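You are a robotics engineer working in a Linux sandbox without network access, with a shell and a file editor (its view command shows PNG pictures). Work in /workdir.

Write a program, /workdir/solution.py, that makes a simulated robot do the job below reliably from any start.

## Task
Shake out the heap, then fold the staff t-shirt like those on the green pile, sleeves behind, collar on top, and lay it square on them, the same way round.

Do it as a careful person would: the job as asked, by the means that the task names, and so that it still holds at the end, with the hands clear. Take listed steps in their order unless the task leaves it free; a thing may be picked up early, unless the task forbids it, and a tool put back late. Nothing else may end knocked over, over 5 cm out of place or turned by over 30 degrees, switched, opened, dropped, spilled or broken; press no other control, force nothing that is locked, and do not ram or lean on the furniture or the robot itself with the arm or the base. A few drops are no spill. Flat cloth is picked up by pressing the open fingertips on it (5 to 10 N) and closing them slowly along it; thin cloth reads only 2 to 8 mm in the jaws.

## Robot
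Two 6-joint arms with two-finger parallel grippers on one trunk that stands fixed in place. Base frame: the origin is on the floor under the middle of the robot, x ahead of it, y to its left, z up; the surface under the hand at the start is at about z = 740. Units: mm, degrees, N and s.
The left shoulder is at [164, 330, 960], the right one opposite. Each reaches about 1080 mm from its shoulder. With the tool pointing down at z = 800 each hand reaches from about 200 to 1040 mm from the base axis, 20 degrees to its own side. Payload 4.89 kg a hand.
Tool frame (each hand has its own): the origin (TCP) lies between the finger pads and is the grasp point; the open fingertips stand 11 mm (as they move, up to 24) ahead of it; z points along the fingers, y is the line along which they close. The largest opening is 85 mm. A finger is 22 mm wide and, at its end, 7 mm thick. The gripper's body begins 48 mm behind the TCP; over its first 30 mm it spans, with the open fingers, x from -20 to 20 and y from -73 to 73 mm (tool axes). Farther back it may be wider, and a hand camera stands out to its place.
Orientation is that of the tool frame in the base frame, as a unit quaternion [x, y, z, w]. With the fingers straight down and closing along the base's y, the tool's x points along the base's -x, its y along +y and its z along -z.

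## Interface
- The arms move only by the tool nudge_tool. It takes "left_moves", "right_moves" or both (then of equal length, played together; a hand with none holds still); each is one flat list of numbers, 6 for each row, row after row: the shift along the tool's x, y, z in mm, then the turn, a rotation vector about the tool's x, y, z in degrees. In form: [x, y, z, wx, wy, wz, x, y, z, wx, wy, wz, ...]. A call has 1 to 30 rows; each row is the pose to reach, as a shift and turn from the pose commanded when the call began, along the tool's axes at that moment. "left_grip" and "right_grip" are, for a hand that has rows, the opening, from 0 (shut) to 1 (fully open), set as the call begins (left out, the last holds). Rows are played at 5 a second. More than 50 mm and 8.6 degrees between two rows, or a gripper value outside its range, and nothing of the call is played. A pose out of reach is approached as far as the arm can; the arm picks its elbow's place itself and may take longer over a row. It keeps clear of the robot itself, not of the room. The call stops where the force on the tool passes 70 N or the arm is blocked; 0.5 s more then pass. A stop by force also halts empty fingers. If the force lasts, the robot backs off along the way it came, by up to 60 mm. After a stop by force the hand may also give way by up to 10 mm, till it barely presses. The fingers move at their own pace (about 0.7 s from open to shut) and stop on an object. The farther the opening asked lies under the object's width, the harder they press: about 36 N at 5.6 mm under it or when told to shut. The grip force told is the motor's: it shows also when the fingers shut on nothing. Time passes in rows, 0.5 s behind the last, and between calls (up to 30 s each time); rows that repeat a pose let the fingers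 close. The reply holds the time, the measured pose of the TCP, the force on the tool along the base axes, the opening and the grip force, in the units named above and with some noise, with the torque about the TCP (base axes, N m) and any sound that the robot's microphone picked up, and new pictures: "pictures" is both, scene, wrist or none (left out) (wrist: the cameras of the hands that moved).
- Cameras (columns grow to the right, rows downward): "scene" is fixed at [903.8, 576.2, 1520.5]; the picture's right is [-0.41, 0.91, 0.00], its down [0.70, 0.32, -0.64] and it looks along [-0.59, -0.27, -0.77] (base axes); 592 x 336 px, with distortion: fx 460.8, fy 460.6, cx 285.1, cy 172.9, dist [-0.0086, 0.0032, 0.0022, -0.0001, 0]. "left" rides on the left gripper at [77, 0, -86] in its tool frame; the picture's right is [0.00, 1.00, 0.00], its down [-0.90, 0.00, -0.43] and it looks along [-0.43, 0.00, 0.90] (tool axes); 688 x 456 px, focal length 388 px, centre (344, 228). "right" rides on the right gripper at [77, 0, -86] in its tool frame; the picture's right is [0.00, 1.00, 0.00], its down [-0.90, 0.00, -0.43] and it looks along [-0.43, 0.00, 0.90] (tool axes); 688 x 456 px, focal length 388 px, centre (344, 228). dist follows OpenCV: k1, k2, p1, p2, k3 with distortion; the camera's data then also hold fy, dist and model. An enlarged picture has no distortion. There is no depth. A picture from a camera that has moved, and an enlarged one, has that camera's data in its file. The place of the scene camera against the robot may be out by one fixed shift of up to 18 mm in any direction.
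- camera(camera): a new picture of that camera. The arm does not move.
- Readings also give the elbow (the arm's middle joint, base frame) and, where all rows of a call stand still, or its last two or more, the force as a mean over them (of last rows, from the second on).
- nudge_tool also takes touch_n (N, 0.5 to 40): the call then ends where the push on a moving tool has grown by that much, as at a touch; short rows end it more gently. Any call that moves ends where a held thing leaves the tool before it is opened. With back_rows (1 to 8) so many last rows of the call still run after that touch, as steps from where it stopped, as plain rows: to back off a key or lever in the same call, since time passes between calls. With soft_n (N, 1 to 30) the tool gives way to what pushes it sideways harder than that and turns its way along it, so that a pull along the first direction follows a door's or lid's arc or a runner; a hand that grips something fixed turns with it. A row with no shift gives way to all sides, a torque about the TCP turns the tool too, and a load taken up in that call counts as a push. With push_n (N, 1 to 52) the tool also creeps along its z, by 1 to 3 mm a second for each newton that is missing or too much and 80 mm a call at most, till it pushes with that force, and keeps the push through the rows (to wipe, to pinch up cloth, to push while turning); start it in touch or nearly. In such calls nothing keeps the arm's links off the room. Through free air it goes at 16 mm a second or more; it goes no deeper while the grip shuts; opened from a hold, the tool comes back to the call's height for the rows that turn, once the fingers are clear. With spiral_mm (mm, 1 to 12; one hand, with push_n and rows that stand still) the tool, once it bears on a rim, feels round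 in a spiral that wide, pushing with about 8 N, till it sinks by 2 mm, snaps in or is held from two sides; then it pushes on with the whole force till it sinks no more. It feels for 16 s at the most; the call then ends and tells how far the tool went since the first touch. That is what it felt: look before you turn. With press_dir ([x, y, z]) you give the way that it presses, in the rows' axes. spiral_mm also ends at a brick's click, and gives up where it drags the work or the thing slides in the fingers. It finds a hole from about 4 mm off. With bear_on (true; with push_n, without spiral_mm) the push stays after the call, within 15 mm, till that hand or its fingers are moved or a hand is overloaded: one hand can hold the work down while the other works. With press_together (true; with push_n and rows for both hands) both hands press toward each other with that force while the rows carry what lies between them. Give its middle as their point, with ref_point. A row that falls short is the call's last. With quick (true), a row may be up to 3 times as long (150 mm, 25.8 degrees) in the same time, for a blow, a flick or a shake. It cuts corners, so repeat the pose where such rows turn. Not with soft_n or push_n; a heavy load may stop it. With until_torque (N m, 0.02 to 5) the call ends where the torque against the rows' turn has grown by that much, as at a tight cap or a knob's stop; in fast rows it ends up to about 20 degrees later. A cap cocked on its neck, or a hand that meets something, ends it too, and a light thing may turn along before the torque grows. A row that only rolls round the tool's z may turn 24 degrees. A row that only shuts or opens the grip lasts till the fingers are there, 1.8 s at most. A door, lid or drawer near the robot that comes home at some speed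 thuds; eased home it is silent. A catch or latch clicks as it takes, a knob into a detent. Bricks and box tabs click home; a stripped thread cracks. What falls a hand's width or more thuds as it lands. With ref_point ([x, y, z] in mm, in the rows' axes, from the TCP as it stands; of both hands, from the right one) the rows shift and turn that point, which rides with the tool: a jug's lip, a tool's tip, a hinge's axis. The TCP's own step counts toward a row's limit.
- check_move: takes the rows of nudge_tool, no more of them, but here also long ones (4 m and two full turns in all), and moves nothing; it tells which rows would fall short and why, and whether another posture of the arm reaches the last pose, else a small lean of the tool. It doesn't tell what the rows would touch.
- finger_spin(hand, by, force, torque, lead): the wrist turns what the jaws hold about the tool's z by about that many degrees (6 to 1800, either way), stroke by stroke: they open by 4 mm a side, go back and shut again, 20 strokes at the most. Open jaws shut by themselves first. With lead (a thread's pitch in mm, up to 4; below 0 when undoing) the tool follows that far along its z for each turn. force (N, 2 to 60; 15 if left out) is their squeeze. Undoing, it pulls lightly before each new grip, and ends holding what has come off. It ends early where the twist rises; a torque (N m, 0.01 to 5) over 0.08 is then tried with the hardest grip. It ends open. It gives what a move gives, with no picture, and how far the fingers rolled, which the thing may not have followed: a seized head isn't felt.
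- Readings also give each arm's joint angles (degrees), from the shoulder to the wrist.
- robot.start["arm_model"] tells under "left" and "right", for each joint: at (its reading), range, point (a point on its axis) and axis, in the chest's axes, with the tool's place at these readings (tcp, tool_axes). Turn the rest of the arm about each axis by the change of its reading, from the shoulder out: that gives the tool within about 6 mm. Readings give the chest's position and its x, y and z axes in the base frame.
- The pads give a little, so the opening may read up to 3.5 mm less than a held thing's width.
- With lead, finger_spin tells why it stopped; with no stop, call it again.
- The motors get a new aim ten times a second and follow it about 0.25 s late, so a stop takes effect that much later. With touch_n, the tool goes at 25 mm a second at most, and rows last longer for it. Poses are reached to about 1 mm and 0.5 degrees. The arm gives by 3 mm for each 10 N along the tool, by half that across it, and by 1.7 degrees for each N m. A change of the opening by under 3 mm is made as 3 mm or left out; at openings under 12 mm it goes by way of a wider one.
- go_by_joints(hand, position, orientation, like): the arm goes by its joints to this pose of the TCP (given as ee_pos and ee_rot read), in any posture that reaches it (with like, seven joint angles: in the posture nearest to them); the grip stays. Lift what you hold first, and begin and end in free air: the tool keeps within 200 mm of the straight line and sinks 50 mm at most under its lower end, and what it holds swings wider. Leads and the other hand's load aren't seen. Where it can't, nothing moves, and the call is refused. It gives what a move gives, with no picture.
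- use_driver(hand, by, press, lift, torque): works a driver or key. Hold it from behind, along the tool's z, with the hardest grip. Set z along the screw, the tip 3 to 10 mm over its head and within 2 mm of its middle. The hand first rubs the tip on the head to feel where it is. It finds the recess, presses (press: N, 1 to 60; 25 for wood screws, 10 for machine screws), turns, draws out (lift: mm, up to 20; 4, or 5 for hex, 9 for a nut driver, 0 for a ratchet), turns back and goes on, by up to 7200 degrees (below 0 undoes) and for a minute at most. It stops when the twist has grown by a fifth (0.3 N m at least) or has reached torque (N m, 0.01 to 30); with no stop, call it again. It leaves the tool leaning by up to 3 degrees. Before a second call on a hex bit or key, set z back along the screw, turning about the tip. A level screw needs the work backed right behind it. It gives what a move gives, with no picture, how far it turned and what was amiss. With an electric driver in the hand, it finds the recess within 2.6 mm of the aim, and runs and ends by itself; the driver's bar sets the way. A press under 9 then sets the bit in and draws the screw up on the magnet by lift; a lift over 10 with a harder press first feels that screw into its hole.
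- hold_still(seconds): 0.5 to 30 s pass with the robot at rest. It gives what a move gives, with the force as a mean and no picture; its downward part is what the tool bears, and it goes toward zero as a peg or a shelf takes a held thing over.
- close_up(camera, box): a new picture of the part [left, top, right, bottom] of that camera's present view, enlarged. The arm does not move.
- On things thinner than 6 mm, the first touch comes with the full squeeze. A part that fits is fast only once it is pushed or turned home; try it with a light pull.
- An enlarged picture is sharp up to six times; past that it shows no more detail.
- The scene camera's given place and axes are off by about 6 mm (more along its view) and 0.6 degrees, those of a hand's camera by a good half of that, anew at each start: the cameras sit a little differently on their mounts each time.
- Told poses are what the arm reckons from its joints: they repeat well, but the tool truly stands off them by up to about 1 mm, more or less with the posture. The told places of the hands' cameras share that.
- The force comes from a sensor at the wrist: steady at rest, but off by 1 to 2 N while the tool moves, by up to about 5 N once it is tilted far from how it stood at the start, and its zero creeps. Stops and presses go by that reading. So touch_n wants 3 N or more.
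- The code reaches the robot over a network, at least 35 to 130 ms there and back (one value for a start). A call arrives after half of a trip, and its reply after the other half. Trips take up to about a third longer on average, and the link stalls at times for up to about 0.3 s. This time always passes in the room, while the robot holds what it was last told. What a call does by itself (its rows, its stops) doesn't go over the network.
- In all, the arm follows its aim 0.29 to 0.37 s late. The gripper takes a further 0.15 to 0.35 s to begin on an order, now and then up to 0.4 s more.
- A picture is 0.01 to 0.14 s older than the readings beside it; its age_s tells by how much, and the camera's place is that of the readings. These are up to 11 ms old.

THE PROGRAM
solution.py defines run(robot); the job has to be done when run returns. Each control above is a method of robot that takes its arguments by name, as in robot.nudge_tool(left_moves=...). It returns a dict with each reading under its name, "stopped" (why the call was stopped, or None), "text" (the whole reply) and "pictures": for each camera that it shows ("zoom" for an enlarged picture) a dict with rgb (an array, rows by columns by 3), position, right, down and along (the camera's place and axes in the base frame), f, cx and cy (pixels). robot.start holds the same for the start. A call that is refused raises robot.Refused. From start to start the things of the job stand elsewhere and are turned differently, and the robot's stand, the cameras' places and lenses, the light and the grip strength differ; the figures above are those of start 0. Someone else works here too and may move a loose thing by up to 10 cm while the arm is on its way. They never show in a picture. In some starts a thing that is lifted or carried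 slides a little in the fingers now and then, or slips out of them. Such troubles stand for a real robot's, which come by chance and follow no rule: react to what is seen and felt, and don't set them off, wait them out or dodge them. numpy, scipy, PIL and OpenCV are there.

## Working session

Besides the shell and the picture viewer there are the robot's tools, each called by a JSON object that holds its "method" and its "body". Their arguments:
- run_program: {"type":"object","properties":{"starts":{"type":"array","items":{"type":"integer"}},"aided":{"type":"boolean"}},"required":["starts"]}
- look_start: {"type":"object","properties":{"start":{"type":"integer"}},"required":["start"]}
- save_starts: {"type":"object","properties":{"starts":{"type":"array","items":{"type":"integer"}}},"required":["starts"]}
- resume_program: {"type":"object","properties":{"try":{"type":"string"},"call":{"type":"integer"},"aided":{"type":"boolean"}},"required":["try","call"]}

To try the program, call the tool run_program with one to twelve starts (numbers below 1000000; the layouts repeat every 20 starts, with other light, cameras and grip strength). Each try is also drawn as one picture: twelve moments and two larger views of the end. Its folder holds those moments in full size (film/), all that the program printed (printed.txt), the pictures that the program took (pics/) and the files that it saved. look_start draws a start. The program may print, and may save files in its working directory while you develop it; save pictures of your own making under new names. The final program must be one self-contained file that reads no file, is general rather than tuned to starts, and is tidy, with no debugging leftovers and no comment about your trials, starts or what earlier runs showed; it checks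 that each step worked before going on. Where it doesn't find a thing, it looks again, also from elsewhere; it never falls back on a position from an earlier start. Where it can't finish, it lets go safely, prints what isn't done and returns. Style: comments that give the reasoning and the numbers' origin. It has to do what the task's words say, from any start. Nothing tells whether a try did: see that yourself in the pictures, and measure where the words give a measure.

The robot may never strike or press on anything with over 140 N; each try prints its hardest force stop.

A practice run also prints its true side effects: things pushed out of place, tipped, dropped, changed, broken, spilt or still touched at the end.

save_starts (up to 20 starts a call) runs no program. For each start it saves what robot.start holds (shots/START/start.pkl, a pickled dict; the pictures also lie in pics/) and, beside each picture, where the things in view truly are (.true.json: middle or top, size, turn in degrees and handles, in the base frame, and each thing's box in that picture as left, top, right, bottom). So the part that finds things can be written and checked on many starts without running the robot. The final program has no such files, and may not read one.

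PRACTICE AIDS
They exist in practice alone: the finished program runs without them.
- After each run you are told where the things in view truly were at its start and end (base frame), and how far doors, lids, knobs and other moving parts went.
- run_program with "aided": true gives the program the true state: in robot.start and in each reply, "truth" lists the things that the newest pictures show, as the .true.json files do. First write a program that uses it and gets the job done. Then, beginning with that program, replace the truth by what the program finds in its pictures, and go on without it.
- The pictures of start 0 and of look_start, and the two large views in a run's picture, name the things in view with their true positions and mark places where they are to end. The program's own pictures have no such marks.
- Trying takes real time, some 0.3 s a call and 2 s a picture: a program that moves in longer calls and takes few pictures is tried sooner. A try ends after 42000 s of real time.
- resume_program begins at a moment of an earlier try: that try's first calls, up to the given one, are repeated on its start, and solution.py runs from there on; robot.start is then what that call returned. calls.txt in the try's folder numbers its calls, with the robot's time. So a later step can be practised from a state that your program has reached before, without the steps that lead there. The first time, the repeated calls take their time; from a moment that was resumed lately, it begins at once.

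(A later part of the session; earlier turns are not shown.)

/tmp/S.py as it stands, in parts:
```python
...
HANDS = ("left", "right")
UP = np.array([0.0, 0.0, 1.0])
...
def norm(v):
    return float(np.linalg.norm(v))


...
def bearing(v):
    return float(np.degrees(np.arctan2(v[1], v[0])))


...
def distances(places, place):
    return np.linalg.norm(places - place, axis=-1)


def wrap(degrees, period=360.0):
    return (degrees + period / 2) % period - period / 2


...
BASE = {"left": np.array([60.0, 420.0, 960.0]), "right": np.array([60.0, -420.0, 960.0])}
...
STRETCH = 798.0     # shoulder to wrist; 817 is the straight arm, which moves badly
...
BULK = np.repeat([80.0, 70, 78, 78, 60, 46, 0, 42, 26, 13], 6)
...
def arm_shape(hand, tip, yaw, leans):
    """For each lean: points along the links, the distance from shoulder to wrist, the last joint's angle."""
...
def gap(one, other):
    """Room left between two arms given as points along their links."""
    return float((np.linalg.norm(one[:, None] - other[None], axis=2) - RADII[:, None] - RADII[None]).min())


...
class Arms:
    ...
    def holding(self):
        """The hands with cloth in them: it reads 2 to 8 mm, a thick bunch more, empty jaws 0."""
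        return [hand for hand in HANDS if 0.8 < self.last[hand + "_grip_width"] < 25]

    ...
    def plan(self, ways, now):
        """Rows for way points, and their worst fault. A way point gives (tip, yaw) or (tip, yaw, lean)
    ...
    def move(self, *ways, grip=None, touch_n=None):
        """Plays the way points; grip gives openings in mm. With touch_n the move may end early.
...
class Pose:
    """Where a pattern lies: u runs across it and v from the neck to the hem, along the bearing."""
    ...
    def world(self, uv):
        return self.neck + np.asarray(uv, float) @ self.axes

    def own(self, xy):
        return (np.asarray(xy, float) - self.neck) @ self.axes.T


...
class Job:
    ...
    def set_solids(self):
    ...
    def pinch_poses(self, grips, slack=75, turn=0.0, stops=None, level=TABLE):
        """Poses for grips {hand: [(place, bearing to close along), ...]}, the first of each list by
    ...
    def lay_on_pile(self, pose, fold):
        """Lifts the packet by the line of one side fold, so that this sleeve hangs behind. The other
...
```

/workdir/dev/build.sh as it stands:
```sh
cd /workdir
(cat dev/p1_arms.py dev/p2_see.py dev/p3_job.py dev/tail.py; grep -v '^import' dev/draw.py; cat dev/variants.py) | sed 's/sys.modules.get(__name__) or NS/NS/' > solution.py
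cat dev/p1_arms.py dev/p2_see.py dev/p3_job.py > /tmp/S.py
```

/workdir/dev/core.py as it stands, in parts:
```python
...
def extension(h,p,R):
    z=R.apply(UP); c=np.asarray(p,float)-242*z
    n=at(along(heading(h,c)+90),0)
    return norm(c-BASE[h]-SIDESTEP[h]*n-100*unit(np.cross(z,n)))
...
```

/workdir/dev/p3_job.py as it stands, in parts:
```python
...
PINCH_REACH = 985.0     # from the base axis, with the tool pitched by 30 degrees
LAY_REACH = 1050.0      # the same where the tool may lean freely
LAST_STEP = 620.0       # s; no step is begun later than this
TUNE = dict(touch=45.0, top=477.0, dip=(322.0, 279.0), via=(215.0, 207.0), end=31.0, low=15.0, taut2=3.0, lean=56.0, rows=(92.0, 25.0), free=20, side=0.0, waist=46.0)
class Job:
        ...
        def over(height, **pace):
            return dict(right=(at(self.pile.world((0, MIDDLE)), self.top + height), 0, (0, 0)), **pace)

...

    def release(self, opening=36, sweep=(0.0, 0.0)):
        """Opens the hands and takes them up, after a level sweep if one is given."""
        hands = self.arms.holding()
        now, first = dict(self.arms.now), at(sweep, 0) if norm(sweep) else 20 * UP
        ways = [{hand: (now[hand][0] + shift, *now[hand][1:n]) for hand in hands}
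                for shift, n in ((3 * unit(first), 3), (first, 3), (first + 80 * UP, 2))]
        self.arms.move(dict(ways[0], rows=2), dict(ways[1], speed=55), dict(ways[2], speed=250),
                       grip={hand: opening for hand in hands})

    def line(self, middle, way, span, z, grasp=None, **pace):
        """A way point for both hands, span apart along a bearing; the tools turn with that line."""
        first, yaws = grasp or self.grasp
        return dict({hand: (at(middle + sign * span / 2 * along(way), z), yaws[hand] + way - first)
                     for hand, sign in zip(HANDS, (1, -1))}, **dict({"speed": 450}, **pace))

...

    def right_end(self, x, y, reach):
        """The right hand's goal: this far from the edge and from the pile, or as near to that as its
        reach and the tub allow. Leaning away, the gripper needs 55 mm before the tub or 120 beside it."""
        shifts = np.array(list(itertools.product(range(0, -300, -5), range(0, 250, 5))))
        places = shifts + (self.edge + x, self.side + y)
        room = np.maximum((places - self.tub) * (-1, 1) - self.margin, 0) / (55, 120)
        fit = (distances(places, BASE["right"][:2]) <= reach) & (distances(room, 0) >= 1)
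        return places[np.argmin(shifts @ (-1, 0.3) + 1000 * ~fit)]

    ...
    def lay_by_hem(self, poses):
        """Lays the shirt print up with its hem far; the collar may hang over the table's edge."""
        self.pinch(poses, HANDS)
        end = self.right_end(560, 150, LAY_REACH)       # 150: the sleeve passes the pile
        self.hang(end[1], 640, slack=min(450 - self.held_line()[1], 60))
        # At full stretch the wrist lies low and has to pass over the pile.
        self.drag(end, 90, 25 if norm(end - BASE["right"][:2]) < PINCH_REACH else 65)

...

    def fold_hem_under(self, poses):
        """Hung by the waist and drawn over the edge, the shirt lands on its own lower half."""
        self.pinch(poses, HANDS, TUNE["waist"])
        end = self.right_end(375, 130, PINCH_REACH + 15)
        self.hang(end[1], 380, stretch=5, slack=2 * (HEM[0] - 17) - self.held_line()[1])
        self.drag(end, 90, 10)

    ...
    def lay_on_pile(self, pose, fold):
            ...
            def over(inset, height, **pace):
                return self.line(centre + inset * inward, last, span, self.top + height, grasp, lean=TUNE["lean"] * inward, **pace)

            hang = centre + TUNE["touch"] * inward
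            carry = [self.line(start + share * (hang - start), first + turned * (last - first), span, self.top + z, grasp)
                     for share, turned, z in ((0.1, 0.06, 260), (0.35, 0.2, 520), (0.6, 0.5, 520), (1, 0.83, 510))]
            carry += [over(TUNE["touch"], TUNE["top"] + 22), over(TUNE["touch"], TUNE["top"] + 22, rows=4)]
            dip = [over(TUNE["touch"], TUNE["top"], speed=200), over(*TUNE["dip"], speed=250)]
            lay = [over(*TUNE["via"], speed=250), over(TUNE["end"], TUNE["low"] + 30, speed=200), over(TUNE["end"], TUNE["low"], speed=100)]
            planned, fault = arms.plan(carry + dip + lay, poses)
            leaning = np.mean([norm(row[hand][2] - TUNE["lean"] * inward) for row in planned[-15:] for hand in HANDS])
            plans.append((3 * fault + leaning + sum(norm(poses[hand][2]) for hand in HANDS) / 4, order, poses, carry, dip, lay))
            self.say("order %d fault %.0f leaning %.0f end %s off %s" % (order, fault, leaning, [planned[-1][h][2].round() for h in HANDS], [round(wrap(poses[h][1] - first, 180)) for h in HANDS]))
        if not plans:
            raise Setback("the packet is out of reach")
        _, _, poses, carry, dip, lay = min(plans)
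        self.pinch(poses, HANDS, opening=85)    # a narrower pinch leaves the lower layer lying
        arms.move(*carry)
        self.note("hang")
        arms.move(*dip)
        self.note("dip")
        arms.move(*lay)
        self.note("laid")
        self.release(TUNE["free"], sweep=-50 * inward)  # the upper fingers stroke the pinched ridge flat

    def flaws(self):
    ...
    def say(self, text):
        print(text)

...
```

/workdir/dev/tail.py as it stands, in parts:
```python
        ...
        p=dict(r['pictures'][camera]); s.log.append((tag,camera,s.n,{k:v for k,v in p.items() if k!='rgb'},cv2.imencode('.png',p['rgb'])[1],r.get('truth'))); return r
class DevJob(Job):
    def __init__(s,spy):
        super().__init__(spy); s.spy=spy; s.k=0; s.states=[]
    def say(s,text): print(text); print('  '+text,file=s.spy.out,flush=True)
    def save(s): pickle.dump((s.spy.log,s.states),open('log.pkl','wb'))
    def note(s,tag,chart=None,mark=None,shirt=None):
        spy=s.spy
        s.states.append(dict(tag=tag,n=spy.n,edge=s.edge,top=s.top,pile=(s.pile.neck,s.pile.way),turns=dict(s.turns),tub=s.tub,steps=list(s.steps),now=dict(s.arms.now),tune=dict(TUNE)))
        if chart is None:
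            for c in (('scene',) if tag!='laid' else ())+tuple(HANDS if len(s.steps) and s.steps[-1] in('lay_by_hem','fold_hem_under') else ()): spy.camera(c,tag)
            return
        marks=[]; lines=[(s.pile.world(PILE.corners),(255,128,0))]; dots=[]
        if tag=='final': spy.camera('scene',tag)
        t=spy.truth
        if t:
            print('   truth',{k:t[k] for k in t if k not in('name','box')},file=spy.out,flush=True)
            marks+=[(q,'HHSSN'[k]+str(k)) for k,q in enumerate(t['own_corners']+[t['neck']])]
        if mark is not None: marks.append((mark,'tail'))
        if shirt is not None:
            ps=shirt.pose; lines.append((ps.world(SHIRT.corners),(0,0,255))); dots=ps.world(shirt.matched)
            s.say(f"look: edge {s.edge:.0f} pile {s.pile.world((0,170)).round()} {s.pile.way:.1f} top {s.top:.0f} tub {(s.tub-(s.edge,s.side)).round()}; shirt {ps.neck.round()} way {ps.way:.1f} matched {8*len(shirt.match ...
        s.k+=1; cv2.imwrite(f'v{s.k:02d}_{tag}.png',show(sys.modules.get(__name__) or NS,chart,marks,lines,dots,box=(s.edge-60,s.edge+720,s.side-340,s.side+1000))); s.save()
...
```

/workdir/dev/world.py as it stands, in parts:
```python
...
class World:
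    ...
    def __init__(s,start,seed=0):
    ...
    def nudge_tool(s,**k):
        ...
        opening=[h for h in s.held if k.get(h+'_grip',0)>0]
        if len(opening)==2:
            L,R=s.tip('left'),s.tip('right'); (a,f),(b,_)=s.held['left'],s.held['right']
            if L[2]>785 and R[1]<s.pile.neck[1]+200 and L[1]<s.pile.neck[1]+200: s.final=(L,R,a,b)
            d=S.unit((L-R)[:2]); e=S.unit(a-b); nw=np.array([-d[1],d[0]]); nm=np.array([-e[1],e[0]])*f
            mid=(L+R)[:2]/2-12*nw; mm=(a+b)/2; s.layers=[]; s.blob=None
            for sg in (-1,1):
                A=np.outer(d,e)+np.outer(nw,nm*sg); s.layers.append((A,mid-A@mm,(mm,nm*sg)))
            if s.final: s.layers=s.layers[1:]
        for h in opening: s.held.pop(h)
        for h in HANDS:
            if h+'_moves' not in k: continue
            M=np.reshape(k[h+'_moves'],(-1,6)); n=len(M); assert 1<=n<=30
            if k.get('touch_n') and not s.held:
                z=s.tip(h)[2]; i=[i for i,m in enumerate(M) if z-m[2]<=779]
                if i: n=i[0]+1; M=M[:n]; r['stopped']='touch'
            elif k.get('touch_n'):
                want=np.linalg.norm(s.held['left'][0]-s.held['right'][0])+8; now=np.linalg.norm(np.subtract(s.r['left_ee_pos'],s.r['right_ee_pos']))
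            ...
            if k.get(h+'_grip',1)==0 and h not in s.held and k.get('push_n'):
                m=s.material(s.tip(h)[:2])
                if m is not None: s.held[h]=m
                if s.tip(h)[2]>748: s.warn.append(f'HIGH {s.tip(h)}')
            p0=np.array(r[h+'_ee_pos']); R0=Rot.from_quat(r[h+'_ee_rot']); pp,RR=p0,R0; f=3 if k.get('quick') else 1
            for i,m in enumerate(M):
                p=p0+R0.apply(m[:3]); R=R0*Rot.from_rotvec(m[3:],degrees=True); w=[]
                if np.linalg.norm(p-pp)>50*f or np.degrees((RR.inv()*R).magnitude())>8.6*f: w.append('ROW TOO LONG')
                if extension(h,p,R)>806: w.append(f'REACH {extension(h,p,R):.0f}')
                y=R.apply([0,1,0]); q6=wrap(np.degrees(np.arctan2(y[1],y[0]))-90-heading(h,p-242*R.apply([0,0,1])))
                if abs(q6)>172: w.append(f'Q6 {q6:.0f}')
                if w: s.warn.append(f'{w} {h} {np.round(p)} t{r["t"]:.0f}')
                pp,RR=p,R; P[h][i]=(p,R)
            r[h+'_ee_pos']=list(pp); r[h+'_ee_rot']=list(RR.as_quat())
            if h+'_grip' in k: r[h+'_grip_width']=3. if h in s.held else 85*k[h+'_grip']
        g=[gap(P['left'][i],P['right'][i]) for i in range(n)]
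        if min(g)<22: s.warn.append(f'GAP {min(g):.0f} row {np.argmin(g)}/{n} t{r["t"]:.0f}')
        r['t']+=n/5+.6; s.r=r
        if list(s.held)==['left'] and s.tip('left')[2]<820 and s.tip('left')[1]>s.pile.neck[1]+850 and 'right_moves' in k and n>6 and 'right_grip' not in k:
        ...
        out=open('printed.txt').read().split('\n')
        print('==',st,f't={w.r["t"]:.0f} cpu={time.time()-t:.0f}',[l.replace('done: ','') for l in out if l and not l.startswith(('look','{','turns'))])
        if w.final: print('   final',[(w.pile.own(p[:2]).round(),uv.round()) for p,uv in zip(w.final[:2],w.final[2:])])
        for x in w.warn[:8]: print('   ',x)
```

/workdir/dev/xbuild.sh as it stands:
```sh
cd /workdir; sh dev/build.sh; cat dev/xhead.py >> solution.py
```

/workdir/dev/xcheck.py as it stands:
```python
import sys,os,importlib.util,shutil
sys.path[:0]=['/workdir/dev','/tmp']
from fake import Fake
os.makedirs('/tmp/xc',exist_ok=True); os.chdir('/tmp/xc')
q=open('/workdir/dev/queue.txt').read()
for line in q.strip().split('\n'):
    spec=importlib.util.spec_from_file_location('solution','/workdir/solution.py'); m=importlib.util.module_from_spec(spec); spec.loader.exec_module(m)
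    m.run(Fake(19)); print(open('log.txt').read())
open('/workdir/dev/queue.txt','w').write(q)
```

```bash
cd /workdir && python - <<'E'
s=open('dev/p3_job.py').read()
a=s.index('    def release(self'); b=s.index('    def line(self')
s=s[:a]+'''    def release(self, opening=36):
        """Opens the hands and takes them up, slowly till the cloth has dropped."""
        hands, now = self.arms.holding(), self.arms.now
        ways = [dict({hand: (now[hand][0] + rise * UP, *now[hand][1:kept]) for hand in hands}, **pace)
                for rise, kept, pace in ((3, 3, {"rows": 2}), (20, 3, {"speed": 55}), (100, 2, {"speed": 250}))]
        self.arms.move(*ways, grip={hand: opening for hand in hands})

'''+s[b:]
s=s.replace('''            planned, fault = arms.plan(carry + dip + lay, poses)
''','''            # The upper fingers stroke the pinched ridge flat as they leave.
            leave = [over(TUNE["end"] - 3, TUNE["low"], rows=2), over(TUNE["end"] - 50, TUNE["low"], speed=55),
                     over(TUNE["end"] - 50, TUNE["low"] + 80, speed=250)]
            planned, fault = arms.plan(carry + dip + lay + leave, poses)
''')
s=s.replace("planned[-15:]","planned[-24:]").replace("order, poses, carry, dip, lay))","order, poses, carry, dip, lay, leave))").replace("_, _, poses, carry, dip, lay = min(plans)","_, _, poses, carry, dip, lay, leave = min(plans)")
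s=s.replace('''        self.release(TUNE["free"], sweep=-50 * inward)  # the upper fingers stroke the pinched ridge flat
''','''        arms.move(*leave, grip={hand: TUNE["free"] for hand in HANDS})
''')
s=s.replace('''[planned[-1][h][2].round() for h in HANDS]''','''[round(norm(planned[k][h][2])) for k in (-11,-3) for h in HANDS]''')
s=s.replace('''    def right_end(self, x, y, reach):
        """The right hand's goal: this far from the edge and from the pile, or as near to that as its
        reach and the tub allow.''','''    def right_end(self, x, y, reach, later=(0, 0)):
        """The right hand's goal: this far from the edge and from the pile, or as near to that as its
        reach (to a later grip, this far from the goal) and the tub allow.''')
s=s.replace('''(distances(places, BASE["right"][:2]) <= reach)''','''(distances(places + later, BASE["right"][:2]) <= reach)''')
s=s.replace("self.right_end(375, 130, PINCH_REACH + 15)","self.right_end(375, 130, PINCH_REACH + 15, later=(-35, 81))")
open('dev/p3_job.py','w').write(s)
s=open('dev/world.py').read()
s=s.replace("            if s.final: s.layers=s.layers[1:]\n","            if s.final: s.layers=[]\n")
s=s.replace("if l and not l.startswith(('look','{','turns'))","if l and not l.startswith(('look','{','turns','waist','packet','final'))")
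s=s.replace("""        if w.final: print('   final',[(w.pile.own(p[:2]).round(),uv.round()) for p,uv in zip(w.final[:2],w.final[2:])])\n""","").replace("w.warn[:8]","w.warn[:3]")
open('dev/world.py','w').write(s)
E
sh dev/build.sh; (python dev/world.py 1 0 1 2 3 4 5 6 7 8 9 > /tmp/w1.txt 2>&1 &  python dev/world.py 1 10 11 12 13 14 15 16 17 18 19 > /tmp/w2.txt 2>&1; wait); cat /tmp/w1.txt /tmp/w2.txt | sed "s/'//g; s/lay_by_//g; s/fold_hem_under/waist/g"; echo "lay()" > dev/queue.txt; sh dev/xbuild.sh; python dev/xcheck.py | cut -c1-220
```

```text
== 0 t=153 cpu=7 [shake_out, side, hem, waist, order 1 fault 0 leaning 8 end [42, 56, 20, 42] off [0, 0], order -1 fault 1 leaning 5 end [56, 42, 56, 30] off [15, -15], lay_on_pile, flaws: []]
== 1 t=192 cpu=8 [shake_out, shake_out, side, hem, waist, order 1 fault 1 leaning 1 end [56, 56, 42, 56] off [0, 0], lay_on_pile, flaws: []]
    [REACH 808] right [889. 193. 818.] t136
    [REACH 808] right [889. 193. 820.] t141
    [REACH 808] right [889. 193. 821.] t141
== 2 t=176 cpu=8 [shake_out, shake_out, side, hem, waist, order 1 fault 1 leaning 0 end [56, 56, 56, 56] off [0, 0], lay_on_pile, flaws: []]
    [Q6 -172] left [670.  15. 807.] t171
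    [Q6 -172] left [670.  15. 847.] t171
    [Q6 -172] left [670.  15. 887.] t171
== 3 t=189 cpu=8 [shake_out, shake_out, side, hem, waist, order 1 fault 2 leaning 8 end [42, 56, 20, 42] off [0, 0], order -1 fault 0 leaning 5 end [56, 42, 56, 30] off [15, -15], lay_on_pile, flaws: []]
== 4 t=142 cpu=7 [shake_out, side, hem, waist, order 1 fault 0 leaning 6 end [56, 49, 30, 42] off [0, 0], lay_on_pile, flaws: []]
== 5 t=154 cpu=7 [shake_out, side, hem, waist, order 1 fault 0 leaning 7 end [42, 56, 20, 56] off [0, 0], order -1 fault 0 leaning 4 end [56, 42, 56, 42] off [15, -15], lay_on_pile, flaws: []]
== 6 t=154 cpu=7 [shake_out, side, hem, waist, order 1 fault 2 leaning 6 end [42, 56, 20, 56] off [0, 15], order -1 fault 0 leaning 10 end [56, 30, 56, 20] off [15, -15], lay_on_pile, flaws: []]
== 7 t=141 cpu=7 [shake_out, side, hem, waist, order 1 fault 0 leaning 0 end [56, 56, 56, 56] off [0, 0], lay_on_pile, flaws: []]
== 8 t=155 cpu=7 [shake_out, side, hem, waist, order 1 fault 3 leaning 4 end [56, 56, 30, 42] off [0, 0], lay_on_pile, flaws: []]
== 9 t=140 cpu=6 [shake_out, side, hem, waist, order 1 fault 1 leaning 3 end [56, 56, 42, 42] off [0, 0], lay_on_pile, flaws: []]
== 10 t=175 cpu=8 [shake_out, shake_out, side, hem, waist, order 1 fault 0 leaning 7 end [56, 49, 56, 30] off [0, 0], lay_on_pile, flaws: []]
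    [REACH 809] right [879. 205. 818.] t119
    [REACH 809] right [879. 205. 820.] t123
    [REACH 809] right [879. 205. 821.] t123
== 11 t=141 cpu=7 [shake_out, side, hem, waist, order 1 fault 0 leaning 2 end [56, 49, 56, 56] off [0, 0], lay_on_pile, flaws: []]
== 12 t=176 cpu=8 [shake_out, shake_out, side, hem, waist, order 1 fault 1 leaning 4 end [56, 56, 30, 42] off [0, 0], order -1 fault 1 leaning 2 end [56, 56, 56, 42] off [15, -15], lay_on_pile, flaws: []]
== 13 t=140 cpu=6 [shake_out, side, hem, waist, order 1 fault 0 leaning 13 end [30, 42, 10, 42] off [0, 15], order -1 fault 2 leaning 12 end [56, 20, 56, 30] off [15, -15], lay_on_pile, flaws: []]
== 14 t=400 cpu=20 [shake_out, side, hem, waist, Setback: the packet is out of reach, Setback: the packet is out of reach, Setback: the packet is out of reach, shake_out, side, hem, waist, Setback: the packet is out of reach, Setback: the packet is out of reach, Setback: the packet is out of reach, shake_out, shake_out, side, hem, waist, Setback: the packet is out of reach, time up]
    GAP -15 row 2/19 t84
    GAP 18 row 2/19 t216
    GAP 8 row 0/17 t369
== 15 t=177 cpu=8 [shake_out, shake_out, side, hem, waist, order 1 fault 0 leaning 3 end [56, 49, 56, 42] off [0, 0], lay_on_pile, flaws: []]
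    [Q6 -172] left [554.  42. 805.] t172
    [Q6 -173] left [553.  52. 805.] t172
    [Q6 -173] left [553.  52. 845.] t172
== 16 t=190 cpu=8 [shake_out, shake_out, side, hem, waist, order 1 fault 2 leaning 8 end [42, 56, 20, 42] off [0, 0], order -1 fault 0 leaning 4 end [56, 42, 56, 42] off [15, -15], lay_on_pile, flaws: []]
== 17 t=175 cpu=8 [shake_out, shake_out, side, hem, waist, order 1 fault 0 leaning 7 end [56, 49, 56, 30] off [0, 0], lay_on_pile, flaws: []]
    [REACH 811] right [888. 199. 818.] t120
    [REACH 811] right [888. 199. 820.] t124
    [REACH 811] right [888. 199. 821.] t124
== 18 t=140 cpu=6 [shake_out, side, hem, waist, order 1 fault 2 leaning 2 end [56, 49, 56, 56] off [0, 0], lay_on_pile, flaws: []]
    [Q6 -173] left [699.  62. 807.] t135
    [Q6 -173] left [699.  62. 847.] t135
    [Q6 -173] left [699.  62. 887.] t135
== 19 t=141 cpu=7 [shake_out, side, hem, waist, order 1 fault 2 leaning 0 end [56, 56, 56, 56] off [0, 0], lay_on_pile, flaws: []]
lay()
order 1 fault 0 leaning 0 end [56, 56, 56, 56] off [0, 0]
Q6 left 2 -168
Q6 left 3 -169
Q6 left 4 -170
Q6 left 5 -171
Q6 left 6 -172
Q6 left 7 -172
Q6 left 8 -172
['its print does not show on the pile']
  order 1 fault 0 leaning 0 end [56, 56, 56, 56] off [0, 0]
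[1 pinch 14] t=3.4 real=0 l:[439, 193, 759] L0 F[0.0, 0.0, 0.0] w85.0 r:[687, 193, 759] L0 F[0.0, 0.0, 0.0] w85.0
[2 pinch 6] t=5.2 real=0 l:[439, 193, 759] L0 F[0.0, 0.0, 0.0] w3.0 r:[687, 193, 759] L0 F[0.0, 0.0, 0.0] w3.0
[3 pinch 1] t=6.0 real=0 l:[439, 193, 789] L0 F[0.0, 0.0, 0.0] w3.0 r:[687, 193, 789] L0 F[0.0, 0.0, 0.0] w3.0
[4 lay_on_pile 21] t=10.8 real=0 l:[616, -57, 1291] L56 F[0.0, 0.0, 0.0] w3.0 r:[365, -58, 1291] L56 F[0.0, 0.0, 0.0] w3.0
[8 lay_on_pile 8] t=13.0 real=0 l:[617, -334, 1071] L56 F[0.0, 0.0, 0.0] w3.0 r:[366, -335, 1071] L56 F[0.0, 0.0, 0.0] w3.0
[12 lay_on_pile 12] t=16.0 real=0 l:[616, -43, 807] L56 F[0.0, 0.0, 0.0] w3.0 r:[365, -44, 807] L56 F[0.0, 0.0, 0.0] w3.0
[15 lay_on_pile 9] t=18.4 real=0 l:[616, 7, 887] L56 F[0.0, 0.0, 0.0] w20.0 r:[365, 6, 887] L56 F[0.0, 0.0, 0.0] w20.0
[16 look_from 11] t=21.2 real=0 l:[480, 228, 1254] L8 F[0.0, 0.0, 0.0] w85.0 r:[480, -172, 1254] L8 F[0.0, 0.0, 0.0] w85.0
  ['its print does not show on the pile']
```

```bash
cd /workdir && cat > /tmp/l.py <<'E'
import sys; sys.path[:0]=['/workdir/dev','/tmp']
import world, S, numpy as np
class Stop(Exception): pass
for st in map(int,sys.argv[1:]):
    w=world.World(st); j=S.Job(w); j.edge=w.x0; j.pile=w.pile; j.tub=np.array([w.x0+430,w.tub]); j.top=779; j.set_solids()
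    e=j.right_end(375,130,S.PINCH_REACH+15,(-35,81))
    j.arms.now={'left':(np.array([j.edge+110,j.side+90,1240.]),0.,np.zeros(2)),'right':(np.array([j.edge+110,j.side-150,1240.]),0.,np.zeros(2))}
    def pinch(poses,hands,**k):
        print('   ',{h:(poses[h][0].round().tolist(),round(poses[h][1]),poses[h][2].round().tolist()) for h in S.HANDS}); raise Stop()
    j.pinch=pinch; j.say=lambda t:print('   ',t)
    print(st,(e-(j.edge,j.side)).round())
    try: j.lay_on_pile(S.Pose(e+(-12-355,226),0),355)
    except (Stop,S.Setback) as x: print('   ',x) if str(x) else 0
E
python /tmp/l.py 0 1 2 6 7 13 14 18
```

```text
0 [375. 130.]
    order 1 fault 2 leaning 7 end [42, 56, 20, 56] off [0, 0]
    order -1 fault 1 leaning 5 end [56, 42, 56, 30] off [15, -15]
    {'left': ([708.0, 262.0, 748.0], -165, [-0.0, -0.0]), 'right': ([470.0, 262.0, 748.0], -15, [4.0, -1.0])}
1 [375. 130.]
    order 1 fault 1 leaning 1 end [56, 56, 42, 56] off [0, 0]
    {'left': ([520.0, 209.0, 748.0], 0, [8.0, 0.0]), 'right': ([758.0, 209.0, 748.0], 180, [12.0, -0.0])}
2 [375. 130.]
    order 1 fault 0 leaning 0 end [56, 56, 56, 56] off [0, 0]
    {'left': ([470.0, 192.0, 748.0], 0, [0.0, 0.0]), 'right': ([708.0, 192.0, 748.0], 180, [-0.0, 0.0])}
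6 [375. 130.]
    order 1 fault 3 leaning 6 end [42, 56, 20, 56] off [0, 0]
    order -1 fault 2 leaning 10 end [56, 30, 56, 20] off [15, -15]
    {'left': ([808.0, 229.0, 748.0], -165, [-0.0, -0.0]), 'right': ([570.0, 229.0, 748.0], -15, [4.0, -1.0])}
7 [375. 130.]
    order 1 fault 1 leaning 0 end [56, 56, 56, 56] off [0, 0]
    {'left': ([370.0, 135.0, 748.0], 0, [0.0, 0.0]), 'right': ([608.0, 135.0, 748.0], 180, [-0.0, 0.0])}
13 [350. 130.]
    order 1 fault 0 leaning 12 end [20, 56, 10, 56] off [0, 15]
    order -1 fault 1 leaning 12 end [56, 20, 56, 30] off [15, -15]
    {'left': ([783.0, 267.0, 748.0], -165, [-0.0, -0.0]), 'right': ([545.0, 267.0, 748.0], -15, [4.0, -1.0])}
14 [310. 130.]
    order 1 fault 1 leaning 4 end [56, 56, 56, 20] off [0, 15]
    {'left': ([405.0, 390.0, 748.0], 180, [12.0, -0.0]), 'right': ([643.0, 390.0, 748.0], 195, [31.0, 8.0])}
18 [375. 130.]
    order 1 fault 3 leaning 3 end [56, 49, 56, 42] off [0, 0]
    {'left': ([520.0, 242.0, 748.0], 0, [20.0, 0.0]), 'right': ([758.0, 242.0, 748.0], 180, [20.0, -0.0])}
```

```bash
cd /workdir && grep -n "look:" /tmp/fk/start14/printed.txt | sed -n 5,6p; grep -n "fold_hem_under\|drag\|GAP" /tmp/fk/start14/log.txt | sed -n 1,12p | cut -c1-200; cat > /tmp/l2.py <<'E'
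import sys; sys.path[:0]=['/workdir/dev','/tmp']
import world, S, numpy as np
class Stop(Exception): pass
st=14
w=world.World(st); j=S.Job(w); j.edge=w.x0; j.pile=w.pile; j.tub=np.array([w.x0+430,w.tub]); j.top=779; j.set_solids()
j.arms.now={'left':(np.array([j.edge+110,j.side+90,1240.]),0.,np.zeros(2)),'right':(np.array([j.edge+110,j.side-150,1240.]),0.,np.zeros(2))}
for y in (90,110,130,150):
  print(y,end=': ')
  for x in range(270,380,15):
    row=''
    for way in (-3,0,3):
        ok=''
        pose=S.Pose(np.array([j.edge+x,j.side+y])+(-12-355,226),way)
        side=1 if pose.axes[0][1]<0 else -1
        places=pose.world([(side*145,v) for v in (92,330)]); centre=j.pile.world((side*140,171+211-175)); inward=-side*j.pile.axes[0]
        for order in (1,-1):
            left,right=places[::order]; first=90+S.wrap(S.bearing(left-right)-90); last=90+S.wrap(j.pile.way+90+90*order-90)
            p=j.pinch_poses({"left":[(left,first+90)],"right":[(right,first+90)]},15,last-first,{h:centre+np.outer((0,300),inward) for h in S.HANDS})
            ok+='x' if p else '.'
        row+=ok+' '
    print(x,row,end='| ')
  print()
E
python /tmp/l2.py
```

```text
11:look: edge 370 pile [578.  34.] -179.0 top 778 tub [430. -83.]; shirt [337. 535.] way 0.9 matched 728 spill 0 spread 0.51 up True down False known True
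14:look: edge 370 pile [578.  34.] -179.0 top 778 tub [430. -83.]; shirt [337. 535.] way 0.9 matched 728 spill 0 spread 0.51 up True down False known True
24:[32 drag 17] t=43.4 real=2 l:[890, 926, 793] L20 F[0.0, 0.0, 0.0] w3.0 r:[751, 244, 793] L20 F[0.0, 0.0, 0.0] w3.0
35:[46 drag 19] t=65.8 real=3 l:[897, 707, 789] L0 F[0.0, 0.0, 0.0] w3.0 r:[778, 240, 788] L20 F[0.0, 0.0, 0.0] w3.0
48:[61 drag 19] t=88.8 real=4 l:[795, 734, 829] L0 F[0.0, 0.0, 0.0] w3.0 r:[781, 321, 823] L42 F[0.0, 0.0, 0.0] w3.0
60:[77 drag 13] t=108.8 real=5 l:[680, 772, 774] L0 F[0.0, 0.0, 0.0] w3.0 r:[673, 305, 773] L20 F[0.0, 0.0, 0.0] w3.0
62:  done: fold_hem_under
105:[131 drag 17] t=175.4 real=9 l:[898, 974, 791] L30 F[0.0, 0.0, 0.0] w3.0 r:[751, 244, 793] L20 F[0.0, 0.0, 0.0] w3.0
116:[145 drag 20] t=197.2 real=10 l:[889, 692, 789] L0 F[0.0, 0.0, 0.0] w3.0 r:[778, 240, 788] L20 F[0.0, 0.0, 0.0] w3.0
130:[160 drag 19] t=220.2 real=11 l:[795, 737, 829] L0 F[0.0, 0.0, 0.0] w3.0 r:[781, 321, 823] L42 F[0.0, 0.0, 0.0] w3.0
142:[176 drag 13] t=240.4 real=12 l:[680, 775, 774] L0 F[0.0, 0.0, 0.0] w3.0 r:[673, 305, 773] L20 F[0.0, 0.0, 0.0] w3.0
144:  done: fold_hem_under
181:[223 drag 17] t=292.2 real=15 l:[897, 965, 791] L30 F[0.0, 0.0, 0.0] w3.0 r:[751, 244, 793] L20 F[0.0, 0.0, 0.0] w3.0
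199:[244 drag 17] t=327.8 real=16 l:[898, 972, 791] L30 F[0.0, 0.0, 0.0] w3.0 r:[751, 244, 793] L20 F[0.0, 0.0, 0.0] w3.0
90: 270 x. x. x. | 285 x. x. x. | 300 x. x. x. | 315 x. x. x. | 330 x. x. xx | 345 x. x. xx | 360 x. x. xx | 375 x. x. xx | 
110: 270 x. x. x. | 285 x. x. x. | 300 x. x. x. | 315 x. x. x. | 330 x. x. x. | 345 x. x. .. | 360 x. x. .. | 375 x. x. .. | 
130: 270 x. x. x. | 285 x. x. .. | 300 x. x. .. | 315 x. x. .. | 330 x. x. .. | 345 x. .. .. | 360 x. .. .. | 375 .. .. .. | 
150: 270 x. .. .. | 285 x. x. .. | 300 x. .. .. | 315 x. .. .. | 330 x. .. .. | 345 .. .. .. | 360 .. .. .. | 375 .. .. .. | 
```

```bash
cd /workdir && python - <<'E'
s=open('dev/p3_job.py').read()
s=s.replace('''        end = self.right_end(375, 130, PINCH_REACH + 15, later=(-35, 81))
''','''        end = self.right_end(375, min(130, CROSSING - self.side), PINCH_REACH + 15, later=(-35, 81))
''')
s=s.replace('''self.right_end(560, 150, LAY_REACH) ''','''self.right_end(560, min(150, CROSSING - self.side), LAY_REACH)''')
s=s.replace('''LAST_STEP =''','''CROSSING = 272.0        # y; a right hand farther left than this gets in the left arm's way
LAST_STEP =''')
open('dev/p3_job.py','w').write(s)
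s=open('dev/tail.py').read()
s=s.replace('''        super().__init__(spy); s.spy=spy; s.k=0; s.states=[]
''','''        super().__init__(spy); s.spy=spy; s.k=0; s.states=[]; plan=s.arms.plan
        def logged(ways,now):
            rows,worst=plan(ways,now); st=traceback.extract_stack()
            if worst>6 and st[-2].name=='move': s.say(f'FAULT {worst:.0f} in {st[-4].name}/{st[-3].name}')
            return rows,worst
        s.arms.plan=logged
''')
open('dev/tail.py','w').write(s)
s=open('dev/world.py').read()
s=s.replace("'packet','final'","'packet','final','order'").replace("extension(h,p,R)>806","extension(h,p,R)>812").replace("abs(q6)>172","abs(q6)>175")
open('dev/world.py','w').write(s)
E
sh dev/build.sh; (python dev/world.py 2 0 1 2 3 4 5 6 7 8 9 > /tmp/w1.txt 2>&1 &  python dev/world.py 2 10 11 12 13 14 15 16 17 18 19 > /tmp/w2.txt 2>&1; wait); cat /tmp/w1.txt /tmp/w2.txt | sed "s/'//g; s/lay_by_//g; s/fold_hem_under/waist/g"; python dev/world.py 3 14 14
```

```text
== 0 t=141 cpu=7 [FAULT 7 in shake_out/pinch, shake_out, side, FAULT 14 in hem/drag, FAULT 14 in drag/release, hem, waist, lay_on_pile, flaws: []]
== 1 t=177 cpu=7 [shake_out, shake_out, side, FAULT 11 in hem/drag, FAULT 11 in drag/release, hem, waist, lay_on_pile, flaws: []]
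== 2 t=141 cpu=6 [shake_out, side, hem, waist, lay_on_pile, flaws: []]
== 3 t=154 cpu=7 [shake_out, side, hem, waist, lay_on_pile, flaws: []]
== 4 t=141 cpu=6 [shake_out, side, hem, waist, lay_on_pile, flaws: []]
    GAP 21 row 0/11 t138
== 5 t=167 cpu=7 [shake_out, shake_out, side, FAULT 11 in waist/pinch, FAULT 7 in waist/pinch, waist, lay_on_pile, flaws: []]
    GAP 10 row 7/11 t122
    GAP 17 row 0/1 t130
== 6 t=153 cpu=6 [shake_out, side, hem, waist, lay_on_pile, flaws: []]
== 7 t=155 cpu=6 [shake_out, side, hem, waist, lay_on_pile, flaws: []]
== 8 t=140 cpu=6 [shake_out, side, hem, waist, lay_on_pile, flaws: []]
== 9 t=153 cpu=6 [shake_out, shake_out, side, FAULT 10 in waist/pinch, waist, lay_on_pile, flaws: []]
    GAP 19 row 7/11 t108
== 10 t=141 cpu=6 [shake_out, side, FAULT 13 in hem/drag, FAULT 12 in drag/release, hem, waist, lay_on_pile, flaws: []]
    [Q6 -178] left [648.  56. 808.] t135
    [Q6 179] left [646.  65. 808.] t135
    [Q6 176] left [643.  73. 807.] t135
== 11 t=155 cpu=6 [shake_out, side, hem, waist, lay_on_pile, flaws: []]
== 12 t=152 cpu=7 [shake_out, shake_out, side, FAULT 15 in waist/pinch, FAULT 11 in waist/pinch, waist, lay_on_pile, flaws: []]
    GAP 5 row 7/11 t108
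    GAP 21 row 0/6 t113
    GAP 13 row 0/1 t115
== 13 t=153 cpu=7 [shake_out, side, hem, waist, lay_on_pile, flaws: []]
== 14 t=188 cpu=8 [FAULT 29 in calibrate/look_from, FAULT 10 in calibrate/look_from, shake_out, shake_out, side, hem, waist, FAULT 8 in lay_on_pile/pinch, FAULT 8 in lay_on_pile/pinch, lay_on_pile, flaws: []]
== 15 t=191 cpu=8 [shake_out, shake_out, side, hem, waist, lay_on_pile, flaws: []]
== 16 t=189 cpu=8 [shake_out, shake_out, side, FAULT 10 in hem/drag, FAULT 10 in drag/release, hem, waist, lay_on_pile, flaws: []]
== 17 t=139 cpu=6 [shake_out, side, hem, waist, lay_on_pile, flaws: []]
== 18 t=177 cpu=7 [shake_out, shake_out, side, FAULT 7 in hem/drag, hem, waist, lay_on_pile, flaws: []]
== 19 t=176 cpu=7 [shake_out, shake_out, side, hem, waist, lay_on_pile, flaws: []]
== 14 t=154 cpu=6 ['FAULT 31 in calibrate/look_from', 'FAULT 12 in calibrate/look_from', 'shake_out', 'lay_by_side', 'lay_by_hem', 'fold_hem_under', 'lay_on_pile', 'flaws: []']
== 14 t=154 cpu=6 ['FAULT 31 in calibrate/look_from', 'FAULT 12 in calibrate/look_from', 'shake_out', 'lay_by_side', 'lay_by_hem', 'fold_hem_under', 'lay_on_pile', 'flaws: []']
```

```bash
cd /workdir && python - <<'E'
s=open('dev/tail.py').read()
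s=s.replace('''s.say(f'FAULT {worst:.0f} in {st[-4].name}/{st[-3].name}')''','''s.say(f'FAULT {worst:.0f} in {st[-4].name}/{st[-3].name} {why(s.arms,rows)}')''')
s=s.replace('''class DevJob(Job):''','''def why(arms,rows):
    out={}
    def put(k,v):
        if v>4: out[k]=max(out.get(k,0),round(float(v)))
    for row in rows:
        sh={}
        for h in HANDS:
            shape,stretch,roll=arm_shape(h,row[h][0],row[h][1],np.array([row[h][2]])); sh[h]=shape[0]
            put(h[0]+'reach',stretch[0]-STRETCH); put(h[0]+'near',290-norm(shape[0,29,:2]-BASE[h][:2])); put(h[0]+'roll',(abs(roll[0])-168)*5)
            for name,(low,high) in zip(('table','pile','tub','back','wall'),arms.solids):
                d=BULK-distances(shape[0],shape[0].clip(low,high)); put(h[0]+name+str(d.argmax()//6),d.max())
        put('gap',25-gap(sh['left'],sh['right']))
    return out
class DevJob(Job):''')
open('dev/tail.py','w').write(s)
E
sh dev/build.sh; (python dev/world.py 2 0 1 10  > /tmp/w1.txt 2>&1 &  python dev/world.py 2 14 16 18 > /tmp/w2.txt 2>&1; wait); cat /tmp/w1.txt /tmp/w2.txt | sed "s/'//g; s/lay_by_//g; s/fold_hem_under/waist/g"; grep -A1 "FAULT.*hem/drag" /tmp/fk/start{0,1,10,16}/log.txt | grep "drag 1\|drag 2" | cut -c1-200; grep calibrate -B1 -A1 /tmp/fk/start14/log.txt | cut -c1-200
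```

```text
== 0 t=141 cpu=7 ["FAULT 7 in shake_out/pinch {rreach: 7}", shake_out, side, "FAULT 14 in hem/drag {rreach: 14}", "FAULT 14 in drag/release {rreach: 14}", hem, waist, lay_on_pile, flaws: []]
== 1 t=177 cpu=8 [shake_out, shake_out, side, "FAULT 11 in hem/drag {rreach: 11}", "FAULT 11 in drag/release {rreach: 11}", hem, waist, lay_on_pile, flaws: []]
== 10 t=141 cpu=7 [shake_out, side, "FAULT 13 in hem/drag {rreach: 12}", "FAULT 12 in drag/release {rreach: 12}", hem, waist, lay_on_pile, flaws: []]
    [Q6 -178] left [648.  56. 808.] t135
    [Q6 179] left [646.  65. 808.] t135
    [Q6 176] left [643.  73. 807.] t135
== 14 t=188 cpu=8 ["FAULT 29 in calibrate/look_from {rwall2: 29}", "FAULT 10 in calibrate/look_from {rwall2: 15}", shake_out, shake_out, side, hem, waist, "FAULT 8 in lay_on_pile/pinch {rreach: 8}", "FAULT 8 in lay_on_pile/pinch {rreach: 8}", lay_on_pile, flaws: []]
== 16 t=189 cpu=8 [shake_out, shake_out, side, "FAULT 10 in hem/drag {rreach: 10}", "FAULT 10 in drag/release {rreach: 10}", hem, waist, lay_on_pile, flaws: []]
== 18 t=177 cpu=8 [shake_out, shake_out, side, "FAULT 7 in hem/drag {rtub7: 7}", hem, waist, lay_on_pile, flaws: []]
/tmp/fk/start0/log.txt-[61 drag 18] t=89.8 real=4 l:[906, 651, 829] L0 F[0.0, 0.0, 0.0] w3.0 r:[886, 201, 818] L56 F[0.0, 0.0, 0.0] w3.0
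/tmp/fk/start1/log.txt-[82 drag 18] t=126.0 real=5 l:[909, 618, 829] L0 F[0.0, 0.0, 0.0] w3.0 r:[889, 195, 818] L56 F[0.0, 0.0, 0.0] w3.0
/tmp/fk/start10/log.txt-[61 drag 18] t=89.2 real=4 l:[902, 654, 829] L0 F[0.0, 0.0, 0.0] w3.0 r:[882, 204, 818] L56 F[0.0, 0.0, 0.0] w3.0
/tmp/fk/start16/log.txt-[89 drag 18] t=138.6 real=6 l:[910, 642, 829] L0 F[0.0, 0.0, 0.0] w3.0 r:[890, 192, 818] L56 F[0.0, 0.0, 0.0] w3.0
[1 look_from 4] t=1.4 real=0 l:[473, 480, 1344] L8 F[0.0, 0.0, 0.0] w85.0 r:[483, -100, 1314] L8 F[0.0, 0.0, 0.0] w85.0
  FAULT 29 in calibrate/look_from {'rwall2': 29}
[4 look_from 3] t=2.6 real=0 l:[538, 283, 1249] L8 F[0.0, 0.0, 0.0] w85.0 r:[538, -117, 1249] L8 F[0.0, 0.0, 0.0] w85.0
  FAULT 10 in calibrate/look_from {'rwall2': 15}
[7 look_from 9] t=5.0 real=1 l:[502, 277, 1249] L8 F[0.0, 0.0, 0.0] w85.0 r:[503, -107, 1249] L8 F[0.0, 0.0, 0.0] w85.0
```

```bash
cd /workdir && sed -i 's/self.right_end(560, min(150/self.right_end(520, min(150/' dev/p3_job.py && echo "lay()" > dev/queue.txt && sh dev/xbuild.sh && python dev/xcheck.py | tail -4 | cut -c1-200; cat dev/queue.txt
```

```text
[15 lay_on_pile 9] t=18.4 real=0 l:[616, 7, 887] L56 F[0.0, 0.0, 0.0] w20.0 r:[365, 6, 887] L56 F[0.0, 0.0, 0.0] w20.0
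[16 look_from 11] t=21.2 real=0 l:[480, 228, 1254] L8 F[0.0, 0.0, 0.0] w85.0 r:[480, -172, 1254] L8 F[0.0, 0.0, 0.0] w85.0
  ['its print does not show on the pile']

lay()
```

{"method": "resume_program", "body": {"try": "014_start119", "call": 84, "aided": true}}

```text
start 119: the program ran to its end; ended at 151 s after 19 calls; force stops 0; side effects: none; picture: runs/021_start119/film.png
truly, at the start (base frame, mm): green staff t-shirt middle [557.0, 312.0, 784.0], its own corners (two of the hem, then the upper outer ends) [[463.0, 304.0, 744.0], [568.0, 331.0, 742.0], [476.0, 187.0, 752.0], [488.0, 372.0, 741.0]], the middle of its top edge [666.0, 281.0, 745.0], 12% lying open; folded green t-shirt middle [527.0, -170.0, 769.0], turned -89.0 degrees; folded green t-shirt middle [533.0, -178.0, 749.0], turned -92.0 degrees
truly, at the end (base frame, mm): green staff t-shirt middle [508.0, -174.0, 790.0], its own corners (two of the hem, then the upper outer ends) [[653.0, -135.0, 781.0], [650.0, -235.0, 780.0], [552.0, -132.0, 780.0], [569.0, -190.0, 792.0]], the middle of its top edge [689.0, -172.0, 781.0], 31% lying open
lay()
order 1 fault 0 leaning 0 end [56, 56, 56, 56] off [0, 0]
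final: u -153..150 v -174..184 beyond 13 shift [2. 0.] turn 0.6
[]
```

```bash
cd /workdir; ls runs/021_start119 runs/021_start119/film; cut -c1-330 runs/021_start119/log.txt
```

```text
runs/021_start119:
calls.txt
film
film.png
log.pkl
log.txt
pics
printed.txt
solution.py
v01_final.png

runs/021_start119/film:
00_120s.png
01_126s.png
02_126s.png
03_137s.png
04_138s.png
05_138s.png
06_141s.png
07_141s.png
08_151s.png
09_151s.png
10_151s.png
11_151s.png
  order 1 fault 0 leaning 0 end [56, 56, 56, 56] off [0, 0]
[1 pinch 15] t=126.3 real=38 l:[438, 192, 759] L0 F[0.6, 0.3, 0.2] w85.2 r:[688, 191, 758] L0 F[0.6, -0.2, 1.6] w85.2
[2 pinch 6] t=131.6 real=239 l:[438, 192, 769] L0 F[0.4, 1.3, 7.8] w7.6 r:[689, 191, 768] L0 F[-0.5, 0.0, 8.0] w7.2
[3 pinch 1] t=132.5 real=275 l:[437, 192, 795] L0 F[0.7, 0.5, -1.0] w7.6 r:[688, 190, 792] L0 F[0.9, -0.6, -0.5] w6.8
[4 lay_on_pile 21] t=137.5 real=440 l:[618, -58, 1290] L56 F[-4.7, 2.9, 0.9] w7.2 r:[361, -56, 1290] L56 F[0.4, -0.3, -2.0] w6.4
[8 lay_on_pile 8] t=140.9 real=557 l:[618, -334, 1070] L56 F[-4.3, 3.0, 1.4] w7.2 r:[361, -333, 1070] L56 F[-0.2, -0.7, -2.5] w6.4
[12 lay_on_pile 12] t=145.1 real=752 l:[616, -44, 806] L56 F[-2.2, 2.9, 3.0] w7.2 r:[363, -42, 806] L56 F[-1.0, -0.5, 0.1] w6.4
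[15 lay_on_pile 9] t=147.7 real=836 l:[616, 6, 886] L56 F[-2.7, 2.8, 1.1] w20.4 r:[363, 8, 887] L56 F[-1.3, 0.0, -2.0] w19.6
[16 look_from 11] t=150.6 real=842 l:[483, 227, 1254] L8 F[0.4, 0.6, 0.6] w84.8 r:[476, -171, 1253] L8 F[1.1, 0.4, 0.0] w85.2
   truth {'centre': [508.0, -174.0, 790.0], 'corners': [[675.0, -320.0, 790.0], [669.0, -27.0, 797.0], [353.0, -27.0, 798.0], [350.0, -319.0, 819.0]], 'top_z': 822.0, 'own_corners': [[653.0, -135.0, 781.0], [650.0, -235.0, 780.0], [552.0, -132.0, 780.0], [569.0, -190.0, 792.0]], 'lies_open': 0.31, 'neck': [689.0, -172.0, 781.0]}
  final: u -153..150 v -174..184 beyond 13 shift [2. 0.] turn 0.6
  []
```

View /workdir/runs/021_start119/film.png

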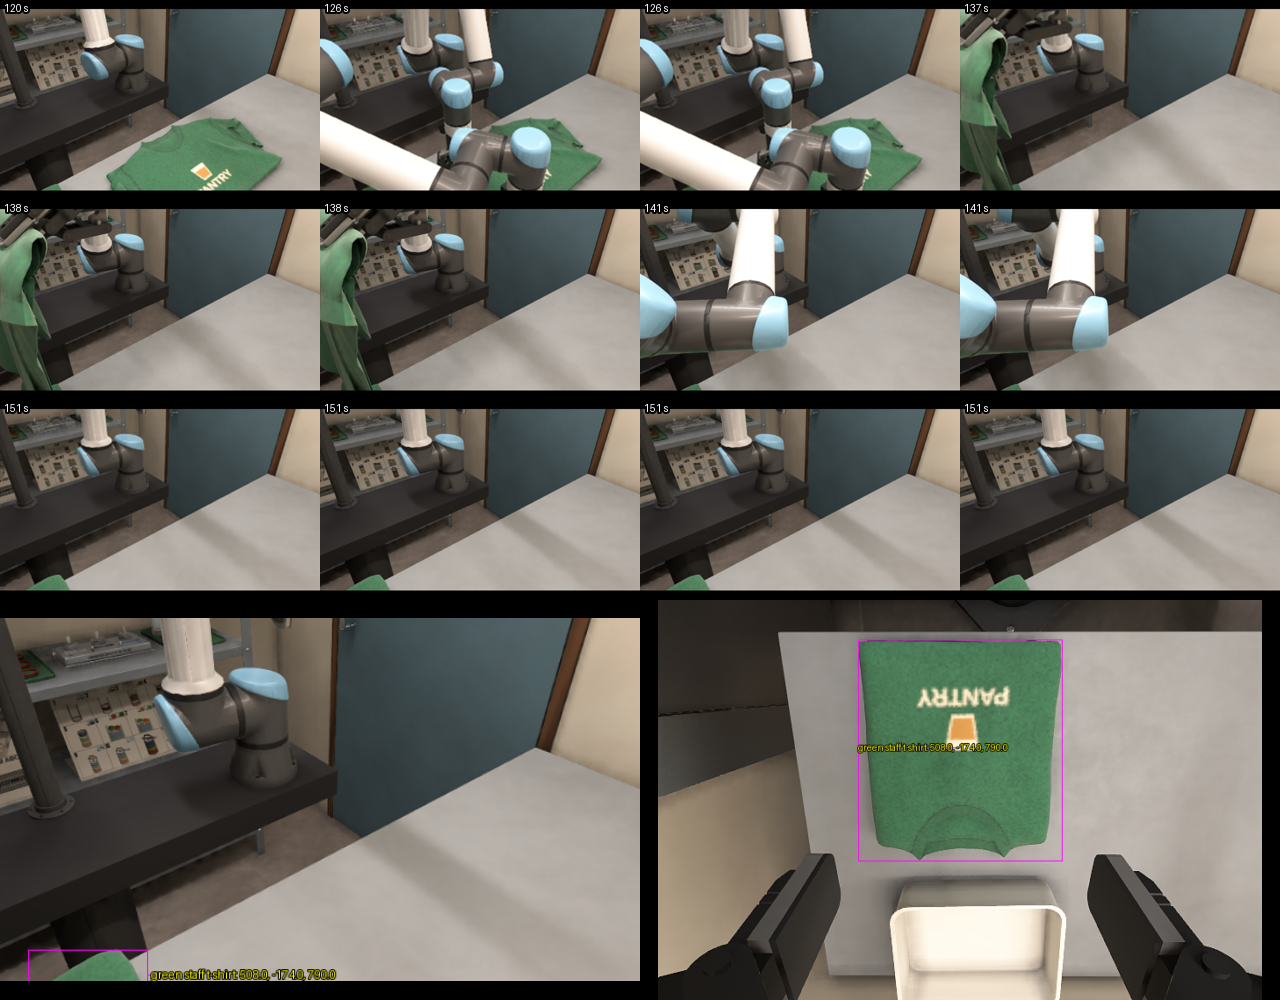

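```bash
cd /workdir && ls runs/021_start119/pics/*.png | tail -14; python - <<'E'
import cv2,glob,numpy as np
f=sorted(glob.glob('/workdir/runs/021_start119/pics/*.png'))
L=[x for x in f if 'left' in x][-1]; R=[x for x in f if 'right' in x][-1]
a=cv2.imread(L); b=cv2.imread(R)
cv2.imwrite('/tmp/m.png',np.hstack([cv2.resize(a[0:400,330:688],None,fx=2.2,fy=2.2,interpolation=cv2.INTER_CUBIC),cv2.resize(b[0:400,170:528],None,fx=2.2,fy=2.2,interpolation=cv2.INTER_CUBIC)]))
E
```

```text
runs/021_start119/pics/111_scene.png
runs/021_start119/pics/112_left.png
runs/021_start119/pics/113_right.png
runs/021_start119/pics/115_scene.png
runs/021_start119/pics/116_left.png
runs/021_start119/pics/117_right.png
runs/021_start119/pics/119_left.png
runs/021_start119/pics/120_right.png
runs/021_start119/pics/124_left.png
runs/021_start119/pics/125_right.png
runs/021_start119/pics/126_scene.png
```

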